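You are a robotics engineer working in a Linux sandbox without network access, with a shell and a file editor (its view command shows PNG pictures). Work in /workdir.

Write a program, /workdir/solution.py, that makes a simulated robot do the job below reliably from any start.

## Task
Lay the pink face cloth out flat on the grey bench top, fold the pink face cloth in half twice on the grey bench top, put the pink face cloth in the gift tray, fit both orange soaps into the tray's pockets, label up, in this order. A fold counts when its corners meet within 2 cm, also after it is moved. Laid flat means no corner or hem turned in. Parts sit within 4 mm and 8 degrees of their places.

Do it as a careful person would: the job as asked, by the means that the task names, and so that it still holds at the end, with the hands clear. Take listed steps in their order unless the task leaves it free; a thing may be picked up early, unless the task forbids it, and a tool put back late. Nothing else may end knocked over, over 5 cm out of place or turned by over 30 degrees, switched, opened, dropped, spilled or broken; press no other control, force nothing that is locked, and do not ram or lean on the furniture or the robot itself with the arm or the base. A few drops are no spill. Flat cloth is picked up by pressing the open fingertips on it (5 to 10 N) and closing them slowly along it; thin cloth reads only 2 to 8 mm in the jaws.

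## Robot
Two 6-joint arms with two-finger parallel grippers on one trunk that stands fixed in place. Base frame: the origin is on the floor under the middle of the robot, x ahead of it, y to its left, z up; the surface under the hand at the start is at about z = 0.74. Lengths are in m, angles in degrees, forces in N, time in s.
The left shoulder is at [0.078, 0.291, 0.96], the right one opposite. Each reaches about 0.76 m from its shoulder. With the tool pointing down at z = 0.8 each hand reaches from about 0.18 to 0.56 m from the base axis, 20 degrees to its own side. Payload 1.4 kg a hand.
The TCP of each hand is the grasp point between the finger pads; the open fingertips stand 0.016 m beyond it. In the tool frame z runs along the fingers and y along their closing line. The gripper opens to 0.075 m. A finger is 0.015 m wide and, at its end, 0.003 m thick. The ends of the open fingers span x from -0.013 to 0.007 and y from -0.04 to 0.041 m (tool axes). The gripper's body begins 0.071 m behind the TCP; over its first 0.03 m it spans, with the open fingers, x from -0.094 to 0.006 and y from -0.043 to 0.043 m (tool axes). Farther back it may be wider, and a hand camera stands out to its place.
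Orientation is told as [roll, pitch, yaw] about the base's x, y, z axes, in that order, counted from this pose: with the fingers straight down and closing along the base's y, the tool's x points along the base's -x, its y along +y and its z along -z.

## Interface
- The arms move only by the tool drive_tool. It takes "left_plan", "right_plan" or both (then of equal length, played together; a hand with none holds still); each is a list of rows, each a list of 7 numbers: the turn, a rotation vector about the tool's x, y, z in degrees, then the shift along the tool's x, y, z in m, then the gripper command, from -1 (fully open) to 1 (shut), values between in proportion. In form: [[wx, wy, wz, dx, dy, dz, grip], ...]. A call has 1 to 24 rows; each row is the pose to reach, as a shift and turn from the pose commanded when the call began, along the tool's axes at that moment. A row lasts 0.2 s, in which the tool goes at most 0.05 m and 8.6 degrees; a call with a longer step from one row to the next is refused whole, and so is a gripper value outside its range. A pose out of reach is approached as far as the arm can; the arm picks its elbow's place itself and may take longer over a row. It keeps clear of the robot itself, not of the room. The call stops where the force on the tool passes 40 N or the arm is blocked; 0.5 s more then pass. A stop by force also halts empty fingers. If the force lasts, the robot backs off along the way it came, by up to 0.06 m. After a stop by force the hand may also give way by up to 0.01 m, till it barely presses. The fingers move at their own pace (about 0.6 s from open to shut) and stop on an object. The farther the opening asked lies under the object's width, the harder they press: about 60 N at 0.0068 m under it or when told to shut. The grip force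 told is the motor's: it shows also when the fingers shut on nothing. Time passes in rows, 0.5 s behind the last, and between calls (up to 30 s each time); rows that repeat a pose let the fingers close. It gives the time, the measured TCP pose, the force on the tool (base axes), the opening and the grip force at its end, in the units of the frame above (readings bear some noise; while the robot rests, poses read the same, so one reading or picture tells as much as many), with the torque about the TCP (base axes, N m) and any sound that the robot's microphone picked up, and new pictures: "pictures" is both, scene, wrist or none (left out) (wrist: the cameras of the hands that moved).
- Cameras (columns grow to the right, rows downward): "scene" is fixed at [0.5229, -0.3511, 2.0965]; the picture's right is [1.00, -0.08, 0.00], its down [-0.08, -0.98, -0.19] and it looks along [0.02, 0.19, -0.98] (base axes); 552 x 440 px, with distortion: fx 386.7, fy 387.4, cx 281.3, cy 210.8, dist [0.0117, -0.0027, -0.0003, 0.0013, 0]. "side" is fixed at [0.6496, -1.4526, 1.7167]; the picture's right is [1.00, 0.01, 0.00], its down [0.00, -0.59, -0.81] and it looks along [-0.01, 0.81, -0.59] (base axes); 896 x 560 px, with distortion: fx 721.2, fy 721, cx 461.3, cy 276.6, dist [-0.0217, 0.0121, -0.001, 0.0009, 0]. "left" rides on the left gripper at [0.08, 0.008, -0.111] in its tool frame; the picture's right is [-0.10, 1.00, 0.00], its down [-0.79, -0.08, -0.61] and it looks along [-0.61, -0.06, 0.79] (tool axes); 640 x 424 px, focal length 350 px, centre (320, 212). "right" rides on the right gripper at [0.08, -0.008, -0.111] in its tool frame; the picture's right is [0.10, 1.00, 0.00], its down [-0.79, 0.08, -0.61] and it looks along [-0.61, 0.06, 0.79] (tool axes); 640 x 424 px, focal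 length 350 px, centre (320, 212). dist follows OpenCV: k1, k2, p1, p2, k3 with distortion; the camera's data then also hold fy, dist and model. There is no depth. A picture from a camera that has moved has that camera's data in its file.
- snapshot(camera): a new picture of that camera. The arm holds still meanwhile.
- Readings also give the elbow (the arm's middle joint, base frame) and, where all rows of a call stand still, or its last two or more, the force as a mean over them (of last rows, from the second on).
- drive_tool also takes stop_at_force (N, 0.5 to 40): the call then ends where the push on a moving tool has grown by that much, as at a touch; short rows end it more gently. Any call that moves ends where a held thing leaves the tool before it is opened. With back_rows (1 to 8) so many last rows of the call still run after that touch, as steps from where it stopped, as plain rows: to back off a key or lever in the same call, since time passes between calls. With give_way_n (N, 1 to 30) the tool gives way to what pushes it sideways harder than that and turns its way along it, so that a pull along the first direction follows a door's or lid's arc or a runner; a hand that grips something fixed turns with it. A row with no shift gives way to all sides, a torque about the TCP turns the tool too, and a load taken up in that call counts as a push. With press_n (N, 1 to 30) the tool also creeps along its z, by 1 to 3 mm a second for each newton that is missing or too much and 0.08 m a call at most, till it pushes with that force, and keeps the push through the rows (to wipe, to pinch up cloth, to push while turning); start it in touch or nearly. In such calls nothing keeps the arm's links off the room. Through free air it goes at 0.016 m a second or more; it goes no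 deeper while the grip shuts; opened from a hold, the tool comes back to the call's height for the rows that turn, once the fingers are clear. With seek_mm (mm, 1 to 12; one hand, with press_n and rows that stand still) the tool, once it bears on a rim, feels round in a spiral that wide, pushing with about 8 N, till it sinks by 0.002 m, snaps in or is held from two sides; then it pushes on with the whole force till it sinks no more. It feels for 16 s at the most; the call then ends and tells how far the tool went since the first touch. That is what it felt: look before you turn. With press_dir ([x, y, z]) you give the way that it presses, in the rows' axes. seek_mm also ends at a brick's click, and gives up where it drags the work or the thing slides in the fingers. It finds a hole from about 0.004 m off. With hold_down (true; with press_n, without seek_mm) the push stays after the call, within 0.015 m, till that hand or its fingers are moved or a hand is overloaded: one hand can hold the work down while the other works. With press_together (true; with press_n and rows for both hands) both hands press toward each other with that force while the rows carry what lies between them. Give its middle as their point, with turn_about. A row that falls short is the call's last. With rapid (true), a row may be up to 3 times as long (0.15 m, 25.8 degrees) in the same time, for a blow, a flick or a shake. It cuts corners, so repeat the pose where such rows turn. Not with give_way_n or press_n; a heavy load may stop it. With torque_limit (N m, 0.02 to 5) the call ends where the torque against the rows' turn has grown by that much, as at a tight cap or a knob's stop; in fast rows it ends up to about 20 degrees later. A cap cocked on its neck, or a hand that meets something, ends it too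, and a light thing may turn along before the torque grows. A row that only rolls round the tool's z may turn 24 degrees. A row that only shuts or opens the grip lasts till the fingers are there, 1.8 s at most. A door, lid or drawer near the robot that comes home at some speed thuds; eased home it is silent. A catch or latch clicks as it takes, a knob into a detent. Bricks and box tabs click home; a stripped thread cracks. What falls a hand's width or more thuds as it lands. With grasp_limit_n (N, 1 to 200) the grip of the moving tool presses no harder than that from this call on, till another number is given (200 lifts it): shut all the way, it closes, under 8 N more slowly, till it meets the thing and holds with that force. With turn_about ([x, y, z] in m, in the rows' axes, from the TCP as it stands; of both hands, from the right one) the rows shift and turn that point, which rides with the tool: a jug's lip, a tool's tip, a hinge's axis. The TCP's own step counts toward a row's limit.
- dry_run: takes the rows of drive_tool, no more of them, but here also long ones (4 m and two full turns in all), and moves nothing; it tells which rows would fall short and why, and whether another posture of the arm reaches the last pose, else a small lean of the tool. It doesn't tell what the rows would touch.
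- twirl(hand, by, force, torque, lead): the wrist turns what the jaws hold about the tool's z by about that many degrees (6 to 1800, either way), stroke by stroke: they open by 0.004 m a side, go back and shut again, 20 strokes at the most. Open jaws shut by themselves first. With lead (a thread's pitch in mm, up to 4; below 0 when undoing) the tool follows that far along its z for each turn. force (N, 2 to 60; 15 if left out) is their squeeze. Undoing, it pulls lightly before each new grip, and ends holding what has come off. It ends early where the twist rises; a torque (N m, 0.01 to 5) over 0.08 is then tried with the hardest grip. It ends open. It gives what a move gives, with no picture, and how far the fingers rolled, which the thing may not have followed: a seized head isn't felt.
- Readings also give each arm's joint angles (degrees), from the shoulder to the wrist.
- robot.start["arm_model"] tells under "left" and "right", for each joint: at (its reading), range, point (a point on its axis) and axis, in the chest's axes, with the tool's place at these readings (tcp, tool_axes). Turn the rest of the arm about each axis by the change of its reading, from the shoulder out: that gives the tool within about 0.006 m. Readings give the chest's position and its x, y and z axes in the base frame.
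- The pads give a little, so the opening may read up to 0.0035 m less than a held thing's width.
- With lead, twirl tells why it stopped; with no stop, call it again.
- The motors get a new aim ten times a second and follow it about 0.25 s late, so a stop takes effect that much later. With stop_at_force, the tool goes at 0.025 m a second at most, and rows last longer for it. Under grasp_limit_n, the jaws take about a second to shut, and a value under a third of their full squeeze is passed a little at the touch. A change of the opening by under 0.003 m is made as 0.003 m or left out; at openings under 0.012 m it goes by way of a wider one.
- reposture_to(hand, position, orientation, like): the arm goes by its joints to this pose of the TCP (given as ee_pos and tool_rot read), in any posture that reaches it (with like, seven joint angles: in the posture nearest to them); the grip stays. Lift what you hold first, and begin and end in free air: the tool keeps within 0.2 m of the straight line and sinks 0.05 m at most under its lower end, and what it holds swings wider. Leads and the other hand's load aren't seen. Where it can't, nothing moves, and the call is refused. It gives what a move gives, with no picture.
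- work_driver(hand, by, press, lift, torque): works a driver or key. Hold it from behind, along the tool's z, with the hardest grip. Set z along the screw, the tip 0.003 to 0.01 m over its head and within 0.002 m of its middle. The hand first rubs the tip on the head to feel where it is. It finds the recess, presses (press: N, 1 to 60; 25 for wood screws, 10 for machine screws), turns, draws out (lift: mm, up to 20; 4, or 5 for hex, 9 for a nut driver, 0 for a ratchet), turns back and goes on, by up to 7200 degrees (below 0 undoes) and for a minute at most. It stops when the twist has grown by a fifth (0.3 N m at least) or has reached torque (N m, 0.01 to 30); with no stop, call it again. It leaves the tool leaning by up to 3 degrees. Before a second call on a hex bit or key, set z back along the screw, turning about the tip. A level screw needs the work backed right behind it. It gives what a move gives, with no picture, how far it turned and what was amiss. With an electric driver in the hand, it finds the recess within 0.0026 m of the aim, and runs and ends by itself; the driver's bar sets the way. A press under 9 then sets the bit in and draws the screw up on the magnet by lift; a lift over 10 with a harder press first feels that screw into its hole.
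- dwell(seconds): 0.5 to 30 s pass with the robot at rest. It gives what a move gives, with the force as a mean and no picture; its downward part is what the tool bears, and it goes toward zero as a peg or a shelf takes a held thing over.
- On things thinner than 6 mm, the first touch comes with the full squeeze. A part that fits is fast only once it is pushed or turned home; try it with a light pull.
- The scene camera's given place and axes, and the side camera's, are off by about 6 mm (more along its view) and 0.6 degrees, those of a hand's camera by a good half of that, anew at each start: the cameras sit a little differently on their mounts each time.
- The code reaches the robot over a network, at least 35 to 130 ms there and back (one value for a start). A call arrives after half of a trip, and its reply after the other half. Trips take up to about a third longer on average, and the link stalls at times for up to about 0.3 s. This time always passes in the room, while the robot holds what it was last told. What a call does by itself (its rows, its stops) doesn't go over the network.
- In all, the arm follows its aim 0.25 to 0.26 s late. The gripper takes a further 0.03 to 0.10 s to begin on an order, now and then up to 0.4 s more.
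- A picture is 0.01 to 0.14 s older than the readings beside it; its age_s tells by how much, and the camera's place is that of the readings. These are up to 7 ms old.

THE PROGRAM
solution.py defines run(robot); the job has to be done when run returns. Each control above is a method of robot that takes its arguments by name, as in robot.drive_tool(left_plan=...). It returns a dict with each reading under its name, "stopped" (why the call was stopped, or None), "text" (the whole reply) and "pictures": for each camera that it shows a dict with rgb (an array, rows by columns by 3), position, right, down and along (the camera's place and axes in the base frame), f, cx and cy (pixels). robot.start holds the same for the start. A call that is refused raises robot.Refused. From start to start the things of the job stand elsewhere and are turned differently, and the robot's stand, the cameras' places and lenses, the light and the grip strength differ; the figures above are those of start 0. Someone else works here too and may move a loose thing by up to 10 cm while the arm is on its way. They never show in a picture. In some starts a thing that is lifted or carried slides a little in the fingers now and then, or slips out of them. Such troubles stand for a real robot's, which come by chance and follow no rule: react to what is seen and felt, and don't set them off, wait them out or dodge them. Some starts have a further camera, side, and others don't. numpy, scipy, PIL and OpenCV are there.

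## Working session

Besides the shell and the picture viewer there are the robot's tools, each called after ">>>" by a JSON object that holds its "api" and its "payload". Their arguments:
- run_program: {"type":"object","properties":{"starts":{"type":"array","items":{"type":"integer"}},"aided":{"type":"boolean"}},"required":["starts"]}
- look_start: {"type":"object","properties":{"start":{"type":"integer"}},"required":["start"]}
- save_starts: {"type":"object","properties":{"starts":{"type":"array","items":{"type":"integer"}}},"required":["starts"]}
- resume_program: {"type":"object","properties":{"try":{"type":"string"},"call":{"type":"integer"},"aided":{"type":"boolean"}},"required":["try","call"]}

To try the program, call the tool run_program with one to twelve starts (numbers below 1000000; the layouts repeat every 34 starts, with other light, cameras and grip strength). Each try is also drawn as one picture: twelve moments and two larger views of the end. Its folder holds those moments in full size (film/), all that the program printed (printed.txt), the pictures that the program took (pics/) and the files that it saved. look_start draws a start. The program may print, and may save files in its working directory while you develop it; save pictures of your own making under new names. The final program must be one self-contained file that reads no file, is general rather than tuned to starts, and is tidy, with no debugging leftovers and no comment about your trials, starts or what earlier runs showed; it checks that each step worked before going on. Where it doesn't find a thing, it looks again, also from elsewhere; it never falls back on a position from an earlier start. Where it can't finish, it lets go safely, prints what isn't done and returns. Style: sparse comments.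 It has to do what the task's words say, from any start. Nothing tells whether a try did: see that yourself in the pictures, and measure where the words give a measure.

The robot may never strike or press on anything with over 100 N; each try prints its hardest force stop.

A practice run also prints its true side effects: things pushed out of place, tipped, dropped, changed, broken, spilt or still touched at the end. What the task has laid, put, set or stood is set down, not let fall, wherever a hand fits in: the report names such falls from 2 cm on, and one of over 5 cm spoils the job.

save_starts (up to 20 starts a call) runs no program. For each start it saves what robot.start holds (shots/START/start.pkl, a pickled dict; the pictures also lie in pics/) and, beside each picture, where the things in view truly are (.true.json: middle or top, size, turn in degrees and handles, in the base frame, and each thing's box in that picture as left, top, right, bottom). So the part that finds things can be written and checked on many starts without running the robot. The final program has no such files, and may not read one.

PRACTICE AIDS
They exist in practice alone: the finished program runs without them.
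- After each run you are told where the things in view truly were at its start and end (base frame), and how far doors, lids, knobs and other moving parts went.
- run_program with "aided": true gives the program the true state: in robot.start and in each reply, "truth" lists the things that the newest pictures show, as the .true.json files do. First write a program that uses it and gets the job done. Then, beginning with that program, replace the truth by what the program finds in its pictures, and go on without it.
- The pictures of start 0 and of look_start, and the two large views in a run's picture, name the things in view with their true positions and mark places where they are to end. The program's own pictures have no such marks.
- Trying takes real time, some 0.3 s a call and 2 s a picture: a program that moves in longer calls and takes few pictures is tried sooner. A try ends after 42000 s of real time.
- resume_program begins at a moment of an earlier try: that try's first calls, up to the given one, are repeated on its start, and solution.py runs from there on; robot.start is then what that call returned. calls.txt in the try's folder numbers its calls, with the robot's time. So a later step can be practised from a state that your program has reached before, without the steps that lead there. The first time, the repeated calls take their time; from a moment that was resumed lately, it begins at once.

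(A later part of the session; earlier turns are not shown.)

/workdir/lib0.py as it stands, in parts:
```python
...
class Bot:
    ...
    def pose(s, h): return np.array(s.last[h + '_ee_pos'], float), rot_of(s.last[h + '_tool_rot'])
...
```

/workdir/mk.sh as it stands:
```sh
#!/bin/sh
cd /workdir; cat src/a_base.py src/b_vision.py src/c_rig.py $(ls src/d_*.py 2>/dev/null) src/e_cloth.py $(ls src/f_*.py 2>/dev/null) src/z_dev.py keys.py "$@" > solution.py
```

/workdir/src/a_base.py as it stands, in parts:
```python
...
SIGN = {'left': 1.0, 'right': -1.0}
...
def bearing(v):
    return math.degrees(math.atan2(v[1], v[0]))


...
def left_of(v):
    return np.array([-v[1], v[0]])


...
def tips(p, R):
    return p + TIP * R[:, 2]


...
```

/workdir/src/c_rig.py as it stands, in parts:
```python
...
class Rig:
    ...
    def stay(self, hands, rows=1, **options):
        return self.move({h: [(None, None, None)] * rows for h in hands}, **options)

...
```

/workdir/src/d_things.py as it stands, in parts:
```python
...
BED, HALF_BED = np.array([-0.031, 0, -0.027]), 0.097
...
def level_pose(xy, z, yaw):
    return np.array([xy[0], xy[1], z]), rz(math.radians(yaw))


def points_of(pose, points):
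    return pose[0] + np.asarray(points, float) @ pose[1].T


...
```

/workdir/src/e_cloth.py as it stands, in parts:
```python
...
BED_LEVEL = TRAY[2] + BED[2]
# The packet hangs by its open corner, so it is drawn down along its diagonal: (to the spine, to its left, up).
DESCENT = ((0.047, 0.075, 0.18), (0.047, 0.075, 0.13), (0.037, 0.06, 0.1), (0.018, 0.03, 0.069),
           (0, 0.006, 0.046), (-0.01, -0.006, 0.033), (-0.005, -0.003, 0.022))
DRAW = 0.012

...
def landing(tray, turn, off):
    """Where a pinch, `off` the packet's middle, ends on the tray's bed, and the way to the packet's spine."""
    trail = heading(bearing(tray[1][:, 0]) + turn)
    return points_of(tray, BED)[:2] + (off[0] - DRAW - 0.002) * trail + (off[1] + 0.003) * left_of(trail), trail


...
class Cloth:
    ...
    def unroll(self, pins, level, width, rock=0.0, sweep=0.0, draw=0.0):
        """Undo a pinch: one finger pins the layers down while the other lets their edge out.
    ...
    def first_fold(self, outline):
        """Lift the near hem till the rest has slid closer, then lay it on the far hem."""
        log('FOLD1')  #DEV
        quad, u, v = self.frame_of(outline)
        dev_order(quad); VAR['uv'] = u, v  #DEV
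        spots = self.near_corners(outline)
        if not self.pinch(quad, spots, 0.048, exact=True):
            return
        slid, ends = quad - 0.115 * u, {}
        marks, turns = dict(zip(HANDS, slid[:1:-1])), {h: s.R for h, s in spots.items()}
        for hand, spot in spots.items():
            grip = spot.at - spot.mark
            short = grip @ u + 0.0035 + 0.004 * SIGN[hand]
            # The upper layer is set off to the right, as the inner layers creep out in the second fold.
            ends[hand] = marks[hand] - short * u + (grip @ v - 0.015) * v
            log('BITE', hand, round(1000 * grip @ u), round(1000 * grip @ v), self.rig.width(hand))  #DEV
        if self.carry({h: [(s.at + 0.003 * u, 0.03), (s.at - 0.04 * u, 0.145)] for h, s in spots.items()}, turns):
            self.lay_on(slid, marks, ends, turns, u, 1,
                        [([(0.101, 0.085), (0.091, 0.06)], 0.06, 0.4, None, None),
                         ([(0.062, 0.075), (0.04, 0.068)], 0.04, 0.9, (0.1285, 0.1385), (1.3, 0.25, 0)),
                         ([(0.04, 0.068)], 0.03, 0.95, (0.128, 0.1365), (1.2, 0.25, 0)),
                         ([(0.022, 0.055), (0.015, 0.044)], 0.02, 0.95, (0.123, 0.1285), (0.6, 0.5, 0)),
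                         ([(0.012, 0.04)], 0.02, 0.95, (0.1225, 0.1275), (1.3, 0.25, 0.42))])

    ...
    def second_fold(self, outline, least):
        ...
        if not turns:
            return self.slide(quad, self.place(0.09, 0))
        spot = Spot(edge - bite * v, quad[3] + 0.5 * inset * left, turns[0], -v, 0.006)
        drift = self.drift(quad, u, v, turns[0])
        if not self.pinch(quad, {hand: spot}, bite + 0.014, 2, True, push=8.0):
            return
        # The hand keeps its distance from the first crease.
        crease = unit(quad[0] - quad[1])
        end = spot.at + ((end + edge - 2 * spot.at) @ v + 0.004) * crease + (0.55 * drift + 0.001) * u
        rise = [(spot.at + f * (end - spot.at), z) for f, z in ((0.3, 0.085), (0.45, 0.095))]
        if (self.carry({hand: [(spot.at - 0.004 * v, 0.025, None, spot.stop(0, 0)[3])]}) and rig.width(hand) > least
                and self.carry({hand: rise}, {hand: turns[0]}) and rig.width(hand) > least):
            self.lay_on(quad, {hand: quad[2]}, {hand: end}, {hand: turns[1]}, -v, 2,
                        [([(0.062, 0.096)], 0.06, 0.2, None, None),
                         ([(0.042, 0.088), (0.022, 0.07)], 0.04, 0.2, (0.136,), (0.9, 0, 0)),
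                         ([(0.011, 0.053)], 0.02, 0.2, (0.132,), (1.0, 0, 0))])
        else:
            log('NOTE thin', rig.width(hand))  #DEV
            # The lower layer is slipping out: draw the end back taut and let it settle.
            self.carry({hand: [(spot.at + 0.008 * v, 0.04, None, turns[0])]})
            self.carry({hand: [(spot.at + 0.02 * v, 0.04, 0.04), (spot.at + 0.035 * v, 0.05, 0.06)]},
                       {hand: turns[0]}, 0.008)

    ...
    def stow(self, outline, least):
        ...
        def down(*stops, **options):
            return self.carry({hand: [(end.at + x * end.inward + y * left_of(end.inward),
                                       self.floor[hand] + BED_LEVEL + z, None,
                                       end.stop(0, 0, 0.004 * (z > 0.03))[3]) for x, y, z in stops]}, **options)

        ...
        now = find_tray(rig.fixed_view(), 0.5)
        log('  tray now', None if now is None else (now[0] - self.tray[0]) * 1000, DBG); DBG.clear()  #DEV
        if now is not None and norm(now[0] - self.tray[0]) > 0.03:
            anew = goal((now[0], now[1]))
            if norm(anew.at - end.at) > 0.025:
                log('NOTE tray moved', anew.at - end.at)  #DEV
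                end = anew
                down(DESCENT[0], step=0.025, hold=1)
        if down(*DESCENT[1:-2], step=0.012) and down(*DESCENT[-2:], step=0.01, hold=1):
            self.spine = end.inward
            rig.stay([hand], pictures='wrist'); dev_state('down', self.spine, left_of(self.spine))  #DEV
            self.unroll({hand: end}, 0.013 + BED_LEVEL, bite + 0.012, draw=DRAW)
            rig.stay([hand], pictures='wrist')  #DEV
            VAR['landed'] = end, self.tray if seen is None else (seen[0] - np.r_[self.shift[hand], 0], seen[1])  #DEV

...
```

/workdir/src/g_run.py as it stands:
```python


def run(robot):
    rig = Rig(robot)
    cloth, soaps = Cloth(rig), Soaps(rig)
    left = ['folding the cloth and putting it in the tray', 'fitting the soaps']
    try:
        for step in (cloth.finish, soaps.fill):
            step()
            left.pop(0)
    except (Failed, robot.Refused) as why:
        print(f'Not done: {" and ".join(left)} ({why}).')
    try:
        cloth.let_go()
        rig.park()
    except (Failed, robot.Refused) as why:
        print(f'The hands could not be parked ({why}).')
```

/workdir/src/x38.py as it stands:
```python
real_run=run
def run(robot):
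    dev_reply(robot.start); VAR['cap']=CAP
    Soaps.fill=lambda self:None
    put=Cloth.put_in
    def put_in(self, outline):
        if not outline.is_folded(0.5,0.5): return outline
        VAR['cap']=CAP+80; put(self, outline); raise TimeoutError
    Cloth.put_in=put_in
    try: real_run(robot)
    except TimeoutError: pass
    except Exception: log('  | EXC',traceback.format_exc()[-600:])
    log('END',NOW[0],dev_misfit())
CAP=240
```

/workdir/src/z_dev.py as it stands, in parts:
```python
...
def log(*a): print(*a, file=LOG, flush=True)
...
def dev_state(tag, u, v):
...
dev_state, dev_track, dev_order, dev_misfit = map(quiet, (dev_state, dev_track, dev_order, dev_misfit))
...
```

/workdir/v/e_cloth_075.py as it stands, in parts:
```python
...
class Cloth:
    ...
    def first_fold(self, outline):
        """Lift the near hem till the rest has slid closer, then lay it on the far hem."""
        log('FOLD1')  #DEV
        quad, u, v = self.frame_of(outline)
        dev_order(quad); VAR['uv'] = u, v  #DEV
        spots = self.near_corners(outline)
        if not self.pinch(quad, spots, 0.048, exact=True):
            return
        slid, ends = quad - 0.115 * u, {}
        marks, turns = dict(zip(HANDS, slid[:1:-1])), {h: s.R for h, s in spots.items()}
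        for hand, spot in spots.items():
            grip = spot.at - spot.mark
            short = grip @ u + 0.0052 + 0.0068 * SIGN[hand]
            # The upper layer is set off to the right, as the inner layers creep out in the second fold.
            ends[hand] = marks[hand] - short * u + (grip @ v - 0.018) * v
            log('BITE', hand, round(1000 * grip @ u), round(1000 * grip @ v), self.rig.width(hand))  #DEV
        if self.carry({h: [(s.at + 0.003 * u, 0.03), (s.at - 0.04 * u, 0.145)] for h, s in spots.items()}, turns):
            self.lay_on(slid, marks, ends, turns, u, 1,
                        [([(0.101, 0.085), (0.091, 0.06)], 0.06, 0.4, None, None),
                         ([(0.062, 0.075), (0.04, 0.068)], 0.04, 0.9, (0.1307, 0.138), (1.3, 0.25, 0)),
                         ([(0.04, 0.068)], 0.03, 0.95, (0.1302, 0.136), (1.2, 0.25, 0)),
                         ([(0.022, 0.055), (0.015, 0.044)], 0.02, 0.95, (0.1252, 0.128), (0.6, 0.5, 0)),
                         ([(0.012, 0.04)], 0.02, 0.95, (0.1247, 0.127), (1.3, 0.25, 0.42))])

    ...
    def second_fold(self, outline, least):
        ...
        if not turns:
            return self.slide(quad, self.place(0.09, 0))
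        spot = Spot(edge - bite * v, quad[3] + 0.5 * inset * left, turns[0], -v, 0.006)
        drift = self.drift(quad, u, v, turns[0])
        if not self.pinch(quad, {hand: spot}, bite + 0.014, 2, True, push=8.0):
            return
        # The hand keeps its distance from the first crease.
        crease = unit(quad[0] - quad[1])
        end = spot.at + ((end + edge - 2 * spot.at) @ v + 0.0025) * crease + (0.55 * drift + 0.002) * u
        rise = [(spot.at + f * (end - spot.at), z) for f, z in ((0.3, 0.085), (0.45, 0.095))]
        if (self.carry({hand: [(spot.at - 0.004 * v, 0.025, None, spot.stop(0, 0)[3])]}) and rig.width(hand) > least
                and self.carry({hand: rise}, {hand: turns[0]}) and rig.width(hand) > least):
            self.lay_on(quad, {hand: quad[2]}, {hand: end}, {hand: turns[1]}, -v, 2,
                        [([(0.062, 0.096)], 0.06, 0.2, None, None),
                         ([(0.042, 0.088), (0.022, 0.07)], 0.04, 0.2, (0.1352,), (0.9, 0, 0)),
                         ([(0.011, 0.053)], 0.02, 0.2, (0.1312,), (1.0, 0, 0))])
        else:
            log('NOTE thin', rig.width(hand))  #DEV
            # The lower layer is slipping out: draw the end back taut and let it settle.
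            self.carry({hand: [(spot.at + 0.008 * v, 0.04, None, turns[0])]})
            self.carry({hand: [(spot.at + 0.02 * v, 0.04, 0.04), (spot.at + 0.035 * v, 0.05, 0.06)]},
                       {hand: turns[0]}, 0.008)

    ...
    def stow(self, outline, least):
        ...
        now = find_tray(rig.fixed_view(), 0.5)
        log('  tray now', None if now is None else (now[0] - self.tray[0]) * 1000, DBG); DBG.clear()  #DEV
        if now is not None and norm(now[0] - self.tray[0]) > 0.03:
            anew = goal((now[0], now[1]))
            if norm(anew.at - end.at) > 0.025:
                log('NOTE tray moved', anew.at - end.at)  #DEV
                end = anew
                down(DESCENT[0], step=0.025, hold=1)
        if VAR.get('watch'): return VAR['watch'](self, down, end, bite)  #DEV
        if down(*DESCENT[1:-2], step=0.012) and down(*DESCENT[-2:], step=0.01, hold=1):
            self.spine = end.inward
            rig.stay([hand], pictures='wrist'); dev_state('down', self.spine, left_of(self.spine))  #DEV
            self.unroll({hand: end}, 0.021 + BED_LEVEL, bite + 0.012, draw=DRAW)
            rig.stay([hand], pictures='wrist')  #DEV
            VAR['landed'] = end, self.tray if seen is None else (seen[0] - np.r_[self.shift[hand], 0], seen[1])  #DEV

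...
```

```bash
cd /workdir && for r in 040 041 044 045 046 047 050 051 053 054 056 057 058; do d=$(ls -d runs/${r}_* | head -1); echo "== $r: $(grep -hE "bias|def stow|hand, bite = self.rig, 'right'|self.unroll\(\{hand: end|spot = Spot\(at, quad\[1\]|trim = " $d/solution.py | sed 's/^ *//' | cut -c1-170 | grep -v 'def stow' | tr '\n' '|')"; done; cat cy3.py; python3 cy3.py 060 061 2>&1 | tail -20
```

```text
== 040: self.trim = 0.0|spot.trim = np.clip(cloth[hand] - bench[hand] - spot.step - VAR['bias'][layers], -0.005, 0.005) / width|rig, hand, bite = self.rig, 'right', VAR['d3']|found.trim = spot.trim|self.unroll({hand: end}, VAR['low3'] + 0.005 * (not stay), bite + 0.01, push=1.5)|bias = 0.002 * bool(pushes) * heading(120 * pushes)|rig.move({hand: [(*at(bias, 0.012), None)]}, step=0.01)|and norm(soap[0][:2] - seat_of(tray, pocket)[0][:2] - bias) < 0.001 + 0.0004 * looks):|rig.move({hand: [(*at(bias + r * heading(51 * k), -0.003 - 0.0005 * k), None)|self.bring(hand, at(bias, 0.02 if norm(off[:2]) > 0.015 else 0.006))|VAR.update(k=1, attempts=10, corner=15, soap_attempts=5, feel=4.0, bias={1:0.001,2:0.001,4:-0.003}, post=0.01,|
== 041: self.at, self.mark, self.R, self.inward, self.step, self.trim = at, mark, R, inward, step, trim|bias = 0.001 if layers < 4 else -0.003|spot.trim = np.clip(cloth[hand] - bench[hand] - spot.step - bias, -0.005, 0.005) / width|self.unroll({hand: end}, 0.01 + BED_LEVEL - level, bite + 0.008, push=1.5)|bias = 0.002 * bool(pushes) * heading(120 * pushes)|rig.move({hand: [(*at(bias, 0.012), None)]}, step=0.01)|and norm(soap[0][:2] - seat_of(tray, pocket)[0][:2] - bias) < 0.001 + 0.0004 * looks):|rig.move({hand: [(*at(bias + r * heading(51 * k), -0.003 - 0.0005 * k), None)|self.bring(hand, at(bias, 0.02 if norm(off[:2]) > 0.015 else 0.006))|
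== 044: self.at, self.mark, self.R, self.inward, self.step, self.trim = at, mark, R, inward, step, trim|bias = 0.001 if layers < 4 else -0.003|spot.trim = np.clip(cloth[hand] - bench[hand] - spot.step - bias, -0.005, 0.005) / width|self.unroll({hand: end}, 0.01 + BED_LEVEL - level, bite + 0.008, push=1.5)|bias = 0.002 * bool(pushes) * heading(120 * pushes)|rig.move({hand: [(*at(bias, 0.012), None)]}, step=0.01)|and norm(soap[0][:2] - seat_of(tray, pocket)[0][:2] - bias) < 0.001 + 0.0004 * looks):|rig.move({hand: [(*at(bias + r * heading(51 * k), -0.003 - 0.0005 * k), None)|self.bring(hand, at(bias, 0.02 if norm(off[:2]) > 0.015 else 0.006))|if kind=='E': inward=u; at=corner+K['s3']*unit(quad[0]-corner)+bite*u; mark=corner+min(0.03,K['s3']*0.7)*v; bias=0.01|else: inward=unit(u+v); at=corner+bite*inward; mark=corner; bias=0.012*(kind=='D')|return bed[0]+Q[:2,:2]@(at-mid+bias*inward), Q|
== 045: self.at, self.mark, self.R, self.inward, self.step, self.trim = at, mark, R, inward, step, trim|bias = 0.001 if layers < 4 else -0.003|spot.trim = np.clip(cloth[hand] - bench[hand] - spot.step - bias, -0.005, 0.005) / width|spot = Spot(at, quad[1] + 0.02 * v, R, u, 0.012)|self.unroll({hand: end}, 0.013 + BED_LEVEL, bite + 0.012)|bias = 0.002 * bool(pushes) * heading(120 * pushes)|rig.move({hand: [(*at(bias, 0.012), None)]}, step=0.01)|and norm(soap[0][:2] - seat_of(tray, pocket)[0][:2] - bias) < 0.001 + 0.0004 * looks):|rig.move({hand: [(*at(bias + r * heading(51 * k), -0.003 - 0.0005 * k), None)|self.bring(hand, at(bias, 0.02 if norm(off[:2]) > 0.015 else 0.006))|
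== 046: self.at, self.mark, self.R, self.inward, self.step, self.trim = at, mark, R, inward, step, trim|bias = 0.001 if layers < 4 else -0.003|spot.trim = np.clip(cloth[hand] - bench[hand] - spot.step - bias, -0.005, 0.005) / width|spot = Spot(at, quad[1] + 0.02 * v, R, u, 0.012)|self.unroll({hand: end}, 0.013 + BED_LEVEL, bite + 0.012)|bias = 0.002 * bool(pushes) * heading(120 * pushes)|rig.move({hand: [(*at(bias, 0.012), None)]}, step=0.01)|and norm(soap[0][:2] - seat_of(tray, pocket)[0][:2] - bias) < 0.001 + 0.0004 * looks):|rig.move({hand: [(*at(bias + r * heading(51 * k), -0.003 - 0.0005 * k), None)|self.bring(hand, at(bias, 0.02 if norm(off[:2]) > 0.015 else 0.006))|
== 047: self.at, self.mark, self.R, self.inward, self.step, self.trim = at, mark, R, inward, step, trim|bias = 0.001 if layers < 4 else -0.003|spot.trim = np.clip(cloth[hand] - bench[hand] - spot.step - bias, -0.005, 0.005) / width|spot = Spot(at, quad[1] + 0.02 * v, R, u, 0.012)|self.unroll({hand: end}, 0.013 + BED_LEVEL, bite + 0.012)|bias = 0.002 * bool(pushes) * heading(120 * pushes)|rig.move({hand: [(*at(bias, 0.012), None)]}, step=0.01)|and norm(soap[0][:2] - seat_of(tray, pocket)[0][:2] - bias) < 0.001 + 0.0004 * looks):|rig.move({hand: [(*at(bias + r * heading(51 * k), -0.003 - 0.0005 * k), None)|self.bring(hand, at(bias, 0.02 if norm(off[:2]) > 0.015 else 0.006))|
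== 050: self.at, self.mark, self.R, self.inward, self.step, self.trim = at, mark, R, inward, step, trim|bias = 0.001 if layers < 4 else -0.003|spot.trim = np.clip(cloth[hand] - bench[hand] - spot.step - bias, -0.005, 0.005) / width|spot = Spot(at, quad[1] + 0.02 * v, R, u, 0.012)|self.unroll({hand: end}, 0.013 + BED_LEVEL, bite + 0.012)|bias = 0.002 * bool(pushes) * heading(120 * pushes)|rig.move({hand: [(*at(bias, 0.012), None)]}, step=0.01)|and norm(soap[0][:2] - seat_of(tray, pocket)[0][:2] - bias) < 0.001 + 0.0004 * looks):|rig.move({hand: [(*at(bias + r * heading(51 * k), -0.003 - 0.0005 * k), None)|self.bring(hand, at(bias, 0.02 if norm(off[:2]) > 0.015 else 0.006))|
== 051: self.at, self.mark, self.R, self.inward, self.step, self.trim = at, mark, R, inward, step, trim|bias = 0.001 if layers < 4 else -0.003|spot.trim = np.clip(cloth[hand] - bench[hand] - spot.step - bias, -0.005, 0.005) / width|spot = Spot(at, quad[1] + 0.02 * v, R, u, 0.012)|self.unroll({hand: end}, 0.013 + BED_LEVEL, bite + 0.012)|bias = 0.002 * bool(pushes) * heading(120 * pushes)|rig.move({hand: [(*at(bias, 0.012), None)]}, step=0.01)|and norm(soap[0][:2] - seat_of(tray, pocket)[0][:2] - bias) < 0.001 + 0.0004 * looks):|rig.move({hand: [(*at(bias + r * heading(51 * k), -0.003 - 0.0005 * k), None)|self.bring(hand, at(bias, 0.02 if norm(off[:2]) > 0.015 else 0.006))|rig, hand, bite = self.rig, 'right', V.get('bite', 0.046)|spot = Spot(at, quad[1] + 0.02 * v, R, u, 0.012)|if V['rel'] == 'pin': self.unroll({hand: end}, 0.013, width)|elif V['rel'] == 'high': self.unroll({hand: end}, 0.028, width)|
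== 053: self.at, self.mark, self.R, self.inward, self.step, self.trim = at, mark, R, inward, step, trim|bias = 0.001 if layers < 4 else -0.003|if layers == 4: bias = VAR.get('bias', bias)  #DEV|spot.trim = np.clip(cloth[hand] - bench[hand] - spot.step - bias, -0.005, 0.005) / width|spot = Spot(at, quad[1] + 0.02 * v, R, u, 0.012)|self.unroll({hand: end}, 0.013 + BED_LEVEL, bite + 0.012)|bias = 0.002 * bool(pushes) * heading(120 * pushes)|rig.move({hand: [(*at(bias, 0.012), None)]}, step=0.01)|and norm(soap[0][:2] - seat_of(tray, pocket)[0][:2] - bias) < 0.001 + 0.0004 * looks):|rig.move({hand: [(*at(bias + r * heading(51 * k), -0.003 - 0.0005 * k), None)|self.bring(hand, at(bias, 0.02 if norm(off[:2]) > 0.015 else 0.006))|rig, hand, bite = self.rig, 'right', V.get('bite', 0.046)|VAR['bias'] = V.get('bias', -0.003)|self.unroll({hand: end}, V.get('level', 0.013), min(bite + 0.012, 0.074))|VARIANTS = [dict(n='big', bite=0.054), dict(n='pin', bite=0.054, level=0.004), dict(n='firm', bite=0.054, bias=0.0005, push=11.0, level=0.008), dict(n='corner', bite=0.05|
== 054: self.at, self.mark, self.R, self.inward, self.step, self.trim = at, mark, R, inward, step, trim|bias = 0.001 if layers < 4 else -0.003|if layers == 4: bias = VAR.get('bias', bias)  #DEV|spot.trim = np.clip(cloth[hand] - bench[hand] - spot.step - bias, -0.005, 0.005) / width|rig, hand, bite = self.rig, 'right', 0.054|spot = Spot(at, quad[1] + 0.02 * v, R, u, 0.012)|self.unroll({hand: end}, 0.013 + BED_LEVEL, bite + 0.012)|bias = 0.002 * bool(pushes) * heading(120 * pushes)|rig.move({hand: [(*at(bias, 0.012), None)]}, step=0.01)|and norm(soap[0][:2] - seat_of(tray, pocket)[0][:2] - bias) < 0.001 + 0.0004 * looks):|rig.move({hand: [(*at(bias + r * heading(51 * k), -0.003 - 0.0005 * k), None)|self.bring(hand, at(bias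, 0.02 if norm(off[:2]) > 0.015 else 0.006))|
== 056: self.at, self.mark, self.R, self.inward, self.step, self.trim = at, mark, R, inward, step, trim|bias = 0.001 if layers < 4 else -0.003|if layers == 4: bias = VAR.get('bias', bias)  #DEV|spot.trim = np.clip(cloth[hand] - bench[hand] - spot.step - bias, -0.005, 0.005) / width|rig, hand, bite = self.rig, 'right', 0.054|spot = Spot(at, quad[1] + 0.02 * v, R, u, 0.012)|self.unroll({hand: end}, 0.013 + BED_LEVEL, bite + 0.012)|bias = 0.002 * bool(pushes) * heading(120 * pushes)|rig.move({hand: [(*at(bias, 0.012), None)]}, step=0.01)|and norm(soap[0][:2] - seat_of(tray, pocket)[0][:2] - bias) < 0.001 + 0.0004 * looks):|rig.move({hand: [(*at(bias + r * heading(51 * k), -0.003 - 0.0005 * k), None)|self.bring(hand, at(bias, 0.02 if norm(off[:2]) > 0.015 else 0.006))|
== 057: self.at, self.mark, self.R, self.inward, self.step, self.trim = at, mark, R, inward, step, trim|bias = 0.001 if layers < 4 else -0.003|if layers == 4: bias = VAR.get('bias', bias)  #DEV|spot.trim = np.clip(cloth[hand] - bench[hand] - spot.step - bias, -0.005, 0.005) / width|rig, hand, bite = self.rig, 'right', 0.054|spot = Spot(at, quad[1] + 0.02 * v, R, u, 0.012)|self.unroll({hand: end}, 0.013 + BED_LEVEL, bite + 0.012)|bias = 0.002 * bool(pushes) * heading(120 * pushes)|rig.move({hand: [(*at(bias, 0.012), None)]}, step=0.01)|and norm(soap[0][:2] - seat_of(tray, pocket)[0][:2] - bias) < 0.001 + 0.0004 * looks):|rig.move({hand: [(*at(bias + r * heading(51 * k), -0.003 - 0.0005 * k), None)|self.bring(hand, at(bias, 0.02 if norm(off[:2]) > 0.015 else 0.006))|
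== 058: self.at, self.mark, self.R, self.inward, self.step, self.trim = at, mark, R, inward, step, trim|bias = 0.001 if layers < 4 else -0.003|if layers == 4: bias = VAR.get('bias', bias)  #DEV|spot.trim = np.clip(cloth[hand] - bench[hand] - spot.step - bias, -0.005, 0.005) / width|rig, hand, bite = self.rig, 'right', 0.054|spot = Spot(at, quad[1] + 0.02 * v, R, u, 0.012)|self.unroll({hand: end}, 0.013 + BED_LEVEL, bite + 0.012)|bias = 0.002 * bool(pushes) * heading(120 * pushes)|rig.move({hand: [(*at(bias, 0.012), None)]}, step=0.01)|and norm(soap[0][:2] - seat_of(tray, pocket)[0][:2] - bias) < 0.001 + 0.0004 * looks):|rig.move({hand: [(*at(bias + r * heading(51 * k), -0.003 - 0.0005 * k), None)|self.bring(hand, at(bias, 0.02 if norm(off[:2]) > 0.015 else 0.006))|
import re,glob,sys,numpy as np
def nums(s): return [float(x) for x in re.findall(r'-?\d+\.?\d*',s)]
def cycles(run):
    out=[]
    for f in sorted(glob.glob(f'runs/{run}_start*/log.txt')):
        prev=None;i=0;V=None
        for l in open(f):
            if l.startswith('VARIANT'): V=eval(l[8:])
            if l.startswith('ST fold2') and 'max=' in l: prev=np.array(nums(l[9:])[:6]); i=0
            if l.startswith('ST stow') and 'max=' in l and V is not None:
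                n=np.array(nums(l[8:])[:6]); out.append((f.split('/')[1],i,V['k'],n-prev,prev)); prev=n; i+=1
    return out
if __name__=='__main__':
  for run in sys.argv[1:]:
    C=[c for c in cycles(run) if abs(c[3]).max()<40]
    for k in sorted({c[2] for c in C}):
        for first in (True,False):
            d=np.array([c[3] for c in C if c[2]==k and (c[1]==0)==first])
            if len(d): print(run,'k',k,'first' if first else 'later',len(d),d.mean(0).round(1),d.std(0).round(1))
    for c in C:
        if c[1]==0: print('  ',c[0],c[2],c[4].astype(int),c[3].astype(int))
   060_start703 0 [-10  -3  -5  -3   3   4] [-3  5 -7  5 -3  1]
   060_start707 0 [-14   4 -12   0   4   6] [ 0  4  0  2 -1 -1]
061 k 0 first 4 [-0.2  3.  -0.8  4.5 -0.5 -0.5] [1.8 2.5 3.2 1.8 3.3 1.5]
061 k 0 later 20 [-3.2  2.6 -1.3  1.4 -1.6  0.5] [5.5 7.9 4.7 7.3 5.5 7.8]
061 k 1 first 4 [-4.5  6.8 -3.5  4.8 -3.   2.2] [3.5 2.9 1.8 3.8 4.1 2.2]
061 k 1 later 20 [-6.  -0.  -2.7 -2.2 -3.3 -2.6] [7.1 9.  8.7 8.2 9.3 8.7]
061 k 2 first 4 [-3.2  4.  -1.5  3.2 -1.  -1. ] [1.8 0.7 2.2 1.9 3.1 4.3]
061 k 2 later 20 [-2.9  4.3 -1.8  1.8 -2.5  0. ] [10.1  5.1 11.1  5.  10.7  5.5]
   061_start715 0 [-10  -5  -8  -1   6  -1] [ 1  0 -1  2  2 -1]
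   061_start716 2 [-11  -2 -17  -5  -7   2] [-1  5  1  6  3  2]
   061_start718 1 [  3 -14 -15  11  14   1] [-8 10 -3  0 -1  2]
   061_start720 0 [-14   1 -16  10   3  12] [ 2  2  4  4  0 -2]
   061_start722 2 [-15  12 -16  10  -8  11] [-2  4 -1  4 -4  3]
   061_start724 2 [ -6  -8 -14  -8   0   5] [-5  4 -1  2  1 -8]
   061_start727 1 [-13  -2  -9  -7  -3   8] [-1  7 -4  9  0  5]
   061_start728 1 [-16   2 -10   0  16   1] [ -8   8  -6   8 -10   3]
   061_start730 1 [-15   0 -12  -2  -1   4] [-1  2 -1  2 -1 -1]
   061_start734 0 [-14  -2  -5 -12  -1   3] [-2  7 -5  7 -6  2]
   061_start737 0 [-11   1 -10   0   3   8] [-2  3 -1  5  2 -1]
   061_start741 2 [-8 -2 -6 -4  8  2] [-5  3 -5  1 -4 -1]
```

```bash
cd /workdir && python3 cy3.py 060 | head -18; for s in 783 788 792 793 796; do grep -h 'HULL d[1234]\|HULL down\|HULL up\|^ST d[04]\|ST down\|ST up' runs/075_start$s/log.txt | cut -c1-125; echo; done
```

```text
060 k 0 first 6 [-2.   3.3 -4.   2.3 -3.2 -2.7] [2.1 1.2 2.5 2.6 1.2 4.2]
060 k 0 later 18 [-2.3 -0.2 -2.4 -0.6 -2.3 -1.1] [3.5 3.7 3.7 3.3 4.5 3.4]
060 k 1 first 4 [ 1.2  4.2  1.   1.8  1.8 -3.8] [ 7.6  2.2 10.2  1.1 10.   2.9]
060 k 1 later 20 [-0.   2.8  0.8  1.   1.4  0.1] [8.6 2.4 3.2 3.  3.4 3. ]
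060 k 2 first 2 [-2.   5.  -2.5  4.  -1.5 -1.5] [0.  0.  2.5 0.  0.5 0.5]
060 k 2 later 22 [-4.2  3.3 -1.7  3.  -1.5  1.1] [8.9 3.7 4.3 3.6 4.3 3.5]
   060_start681 1 [-12   0 -13   2   4  17] [-2  3 -4  2 -6 -4]
   060_start682 0 [ -8  -9 -14 -10   3  -1] [-1  4 -2  6 -4  3]
   060_start684 0 [-4 -5 -4  3  9 15] [-6  3 -6  2 -3 -7]
   060_start686 2 [-11   3 -11  13   0  12] [-2  5 -5  4 -2 -1]
   060_start688 0 [-14  -1 -10   5   1  12] [ 0  3 -6 -2 -3 -9]
   060_start690 2 [ -8  -9 -10  -3   4   9] [-2  5  0  4 -1 -2]
   060_start693 1 [-9 -3 -7 -4  3  0] [-6  3 -9  3 -7  1]
   060_start694 1 [-16   3 -11  -2 -10  21] [14  3 18  2 18 -7]
   060_start696 0 [-14   0 -15   8  -6   8] [-2  1 -3  1 -5 -3]
   060_start700 1 [-12  -3  -8  -7   2   5] [-1  8 -1  0  2 -5]
   060_start703 0 [-10  -3  -5  -3   3   4] [-3  5 -7  5 -3  1]
   060_start707 0 [-14   4 -12   0   4   6] [ 0  4  0  2 -1 -1]
ST d0 B[-4, -6] C[-13, 0] D[-19, 0] max=19 z [180, 184, 200, 215] A [-285, -379] top 219 t=210
HULL d1 [[52, 111, 49], [-21, 109, 137], [3, 3, 157], [53, -18, 59]] tip [25. 23.]
HULL d2 [[-24, 98, 104], [-3, -10, 125], [53, -26, 26], [65, 102, 36]] tip [18. 11.]
HULL d3 [[48, 92, 9], [-50, 62, 71], [-20, -38, 94], [57, -38, 15]] tip [ -0. -16.]
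ST d4 B[-5, -5] C[-13, 0] D[-20, 0] max=20 z [49, 54, 69, 85] A [-325, -443] top 90 t=219
HULL d4 [[42, 77, 15], [-68, 39, 48], [-37, -60, 73], [54, -47, 11]] tip [-18. -37.]
ST down B[-5, -6] C[-11, -1] D[-16, 0] max=16 z [33, 39, 55, 71] A [-331, -453] top 75 t=222
HULL down [[41, 69, 16], [-77, 21, 7], [-23, -79, 41], [56, -54, 9]] tip [-21. -49.]
ST up B[-9, -7] C[-16, -1] D[0, -4] max=16 z [8, 11, 16, 25] A [-361, -459] top 46 t=226
HULL up [[42, 71, 14], [-76, 44, 31], [-61, -83, 6], [55, -54, 11]] tip [-57. -47.]

ST d0 B[-5, -4] C[-12, 2] D[-16, -4] max=17 z [183, 192, 201, 214] A [-331, -406] top 220 t=227
HULL d1 [[47, 114, 33], [-41, 83, 116], [-45, 38, 80], [66, -13, 62]] tip [21. 26.]
HULL d2 [[61, 112, 36], [-39, 80, 85], [-45, 30, 42], [62, -18, 25]] tip [14. 13.]
HULL d3 [[54, 95, 25], [-51, 59, 54], [-18, -33, 99], [58, -34, 14]] tip [ -2. -12.]
ST d4 B[-6, -4] C[-13, 3] D[-16, -4] max=17 z [52, 61, 69, 82] A [-371, -472] top 89 t=236
HULL d4 [[47, 81, 17], [-63, 50, 44], [-36, -53, 77], [56, -46, 12]] tip [-21. -34.]
ST down B[-5, -5] C[-11, 1] D[-13, -5] max=14 z [34, 44, 53, 66] A [-374, -481] top 73 t=238
HULL down [[43, 73, 17], [-68, 40, 27], [-35, -65, 61], [61, -52, 12]] tip [-20. -48.]
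ST up B[-11, -8] C[-4, -5] D[15, -17] max=27 z [8, 15, 20, 26] A [-420, -478] top 47 t=243
HULL up [[43, 73, 17], [-70, 52, 35], [-79, -64, 10], [59, -52, 13]] tip [-57. -47.]

ST d0 B[-5, -8] C[-6, 1] D[-7, -2] max=9 z [177, 186, 202, 216] A [329, -488] top 218 t=245
HULL d1 [[-16, 111, 133], [9, -1, 142], [54, -12, 52], [62, 117, 48]] tip [26. 30.]
HULL d2 [[-21, 98, 100], [0, -15, 113], [51, -22, 20], [73, 104, 36]] tip [17. 16.]
HULL d3 [[-45, 62, 67], [-16, -43, 82], [55, -37, 22], [54, 93, 11]] tip [  1. -12.]
ST d4 B[-4, -8] C[-6, -1] D[-7, -3] max=9 z [43, 53, 69, 83] A [286, -552] top 87 t=254
HULL d4 [[-61, 42, 46], [-33, -65, 59], [51, -49, 14], [47, 80, 17]] tip [-17. -34.]
ST down B[-4, -7] C[-3, 0] D[-3, -3] max=8 z [30, 41, 57, 71] A [276, -569] top 74 t=256
HULL down [[-66, 26, 41], [-39, -83, 47], [46, -60, 13], [40, 62, 17]] tip [-25. -49.]
ST up B[-15, -4] C[-22, 4] D[-6, -1] max=22 z [8, 9, 16, 26] A [272, -585] top 46 t=261
HULL up [[-73, 35, 32], [-56, -91, 4], [47, -60, 14], [41, 63, 12]] tip [-64. -48.]

ST d0 B[-1, -4] C[-8, 1] D[-9, 0] max=9 z [178, 193, 203, 216] A [-391, -394] top 223 t=205
HULL d1 [[62, 115, 44], [-23, 118, 137], [-9, 13, 159], [42, -12, 63]] tip [19. 27.]
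HULL d2 [[64, 117, 32], [-31, 106, 106], [-14, 2, 126], [53, -14, 28]] tip [13. 16.]
HULL d3 [[61, 92, 8], [-47, 79, 70], [-31, -24, 97], [43, -38, 16]] tip [-3. -8.]
ST d4 B[-1, -4] C[-7, 0] D[-9, -1] max=9 z [44, 59, 70, 82] A [-433, -457] top 90 t=214
HULL d4 [[48, 81, 11], [-69, 52, 45], [-44, -51, 77], [46, -44, 10]] tip [-20. -32.]
ST down B[1, -4] C[-5, 1] D[-5, 0] max=8 z [27, 44, 55, 67] A [-440, -469] top 74 t=216
HULL down [[44, 72, 11], [-74, 44, 38], [-40, -68, 33], [45, -51, 9]] tip [-26. -46.]
ST up B[-14, 3] C[-24, 9] D[-8, 4] max=25 z [8, 9, 15, 27] A [-452, -481] top 49 t=221
HULL up [[45, 72, 10], [-77, 54, 35], [-78, -65, 10], [42, -51, 11]] tip [-60. -44.]

ST d0 B[-1, 3] C[-8, 6] D[-18, 8] max=19 z [191, 198, 207, 226] A [149, -716] top 227 t=206
HULL d1 [[-44, 86, 127], [-44, 34, 91], [70, -13, 80], [42, 105, 34]] tip [28. 18.]
HULL d2 [[-44, 83, 93], [-47, 22, 55], [54, -22, 43], [52, 105, 38]] tip [19.  5.]
HULL d3 [[-60, 53, 60], [-23, -33, 110], [54, -33, 11], [44, 95, 20]] tip [  2. -22.]
ST d4 B[-3, 1] C[-9, 5] D[-19, 6] max=20 z [52, 66, 74, 94] A [107, -778] top 94 t=216
HULL d4 [[-71, 41, 29], [-38, -57, 78], [50, -44, 3], [43, 79, 27]] tip [-16. -45.]
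ST down B[-1, 1] C[-6, 5] D[-14, 7] max=16 z [35, 49, 59, 79] A [102, -790] top 81 t=218
HULL down [[-74, 35, 26], [-38, -68, 64], [46, -61, 12], [44, 66, 17]] tip [-20. -55.]
ST up B[-32, -1] C[-35, 1] D[-35, 5] max=35 z [8, 8, 13, 20] A [97, -793] top 43 t=223
HULL up [[-77, 46, 19], [-65, -76, 8], [46, -61, 14], [44, 66, 16]] tip [-60. -55.]
```

```bash
cd /workdir && python3 - <<'E'
s=open('src/e_cloth.py').read()
def rep(a,b):
    global s
    assert s.count(a)==1,a
    s=s.replace(a,b)
rep("""DESCENT = ((0.047, 0.075, 0.18), (0.047, 0.075, 0.13), (0.037, 0.06, 0.1), (0.018, 0.03, 0.069),
           (0, 0.006, 0.046), (-0.01, -0.006, 0.033), (-0.005, -0.003, 0.022))
DRAW = 0.012""","""DESCENT = ((0.06, 0.038, 0.18), (0.06, 0.038, 0.13), (0.053, 0.035, 0.1), (0.034, 0.02, 0.069),
           (0.012, 0.007, 0.046), (0, 0, 0.032), (0, 0, 0.024))
DRAW = 0.0""")
rep("(off[0] - DRAW - 0.002) * trail + (off[1] + 0.003) * left_of(trail)","(off[0] - 0.002) * trail + (off[1] - 0.008) * left_of(trail)")
rep("grip @ u + 0.0035 + 0.004 * SIGN[hand]","grip @ u + 0.0052 + 0.0068 * SIGN[hand]")
rep("(grip @ v - 0.015)","(grip @ v - 0.016)")
for a,b in (("(0.1285, 0.1385)","(0.1307, 0.138)"),("(0.128, 0.1365)","(0.1302, 0.136)"),("(0.123, 0.1285)","(0.1252, 0.128)"),("(0.1225, 0.1275)","(0.1247, 0.127)"),
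  ("@ v + 0.004) * crease + (0.55 * drift + 0.001)","@ v + 0.0025) * crease + (0.55 * drift + 0.002)"),("(0.136,)","(0.1352,)"),("(0.132,)","(0.1312,)"),
  ("0.013 + BED_LEVEL, bite + 0.012, draw=DRAW","0.015 + BED_LEVEL, bite + 0.012, draw=DRAW")): rep(a,b)
rep("        if down(*DESCENT[1:-2], step=0.012) and","        if VAR.get('watch'): return VAR['watch'](self, down, end, bite)  #DEV\n        if down(*DESCENT[1:-2], step=0.012) and")
open('src/e_cloth.py','w').write(s)
E
cat > src/x50.py <<'E'
def watch(self, down, end, bite):
    rig, w = self.rig, end.inward; self.spine = w
    B = np.array([w, left_of(w)])
    def shot(tag):
        dev_state(tag, w, left_of(w))
        if 'pink face cloth' not in TRUTH: return
        c = TRUTH['pink face cloth']; true = level_pose(TRUTH['wooden gift tray']['centre'], 0.772, TRUTH['wooden gift tray']['yaw']); b = points_of(true, BED)
        pts = [(np.r_[B @ (np.array(p[:2]) - b[:2]), p[2] - 0.745] * 1000).round().astype(int).tolist() for p in c['corners']]
        log('HULL', tag, sorted(pts, key=lambda p: bearing(np.array(p[:2]) - np.mean(pts, 0)[:2]) % 360), 'tip', (B @ (tips(*rig.pose('right'))[:2] - b[:2]) * 1000).round())
    for k, stop in enumerate(DESCENT[1:-2]):
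        down(stop, step=0.012, pictures='wrist'); shot(f'd{k + 1}')
    down(*DESCENT[-2:], step=0.01, hold=1, pictures='wrist'); shot('down')
    self.unroll({'right': end}, LEVEL + BED_LEVEL, bite + 0.012, draw=DRAW); rig.stay(['right'], pictures='wrist'); shot('up')
VAR['watch'] = watch
LEVEL = 0.015
E
./mk.sh src/g_run.py src/x38.py src/x50.py && W=0.0104 SEQ="[0,1,2,3,4,4,6]" timeout 500 python3 fake.py 4 | tail -3; grep EXC -A12 log.txt
```

```text
4 250.3999999999998
```

```bash
cd /workdir; ls; head -c 600 solution.py; grep -n "DESCENT\|DRAW" src/e_cloth.py
```

```text
__pycache__
al.py
an.py
an2.py
an3.py
an4.py
an5.py
an6.py
an7.py
an8.py
an9.py
bt.py
cd.py
cr.py
cs.py
cy.py
cy2.py
cy3.py
cy4.py
e1.py
e2.py
e3.py
e4.py
e5.py
e6.py
ex.py
ex2.py
f1.py
f1v.py
f2.py
f3.py
fake.py
fm.py
g1.py
g2.py
g3.py
gap.py
geo.py
h2.py
hp.py
hq.py
hv.py
j1.py
j2.py
jv.py
k1.py
keys.py
kin.py
ld.py
lib0.py
lib1.py
log.txt
lp.py
lq.py
lv.py
lv2.py
mc.py
mk.sh
mk43.py
mm.py
mont.py
mw.py
ov.py
pics
pk.py
ps.py
pv.py
q.py
q2.py
r1.py
r10.py
r11.py
r12.py
r13.py
r14.py
r15.py
r16.py
r17.py
r18.py
r19.py
r2.py
r20.py
r21.py
r22.py
r23.py
r24.py
r25.py
r26.py
r27.py
r28.py
r29.py
r3.py
r30.py
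r31.py
r4.py
r5.py
r6.py
r7.py
r8.py
r9.py
runs
rv.sh
seg.sh
shots
shots.json
sm.sh
sm2.sh
solution.py
src
st.sh
start0
strip.py
sv.py
t1.py
t10.py
t11.py
t12.py
t2.py
t3.py
t4.py
t5.py
t6.py
t7.py
t8.py
t9.py
t_scene.py
t_tips.py
tl.py
tr.sh
v
vv.py
vw.py
vw2.py
wv.py
"""Spread a face cloth, fold it twice, lay it in the gift tray and seat two soaps."""
import itertools
import math
import re

import cv2
import numpy as np
from scipy.optimize import least_squares
from scipy.spatial.transform import Rotation as Rot

BENCH = 0.74
TIP = 0.016
SPAN = 0.075
CLOTH = 0.265
SIGN = {'left': 1.0, 'right': -1.0}
HANDS = tuple(SIGN)
UP = np.array([0.0, 0.0, 1.0])
DOWN = np.diag([-1.0, 1.0, -1.0])


class Failed(Exception):
    """A step that did not work."""


# ---------------------------------------------------------------- geometry

def norm(v):
    return float(np.li8:DESCENT = ((0.06, 0.038, 0.18), (0.06, 0.038, 0.13), (0.053, 0.035, 0.1), (0.034, 0.02, 0.069),
10:DRAW = 0.0
698:                and down(DESCENT[0], step=0.025, hold=1)):
707:                down(DESCENT[0], step=0.025, hold=1)
709:        if down(*DESCENT[1:-2], step=0.012) and down(*DESCENT[-2:], step=0.01, hold=1):
712:            self.unroll({hand: end}, 0.015 + BED_LEVEL, bite + 0.012, draw=DRAW)
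```

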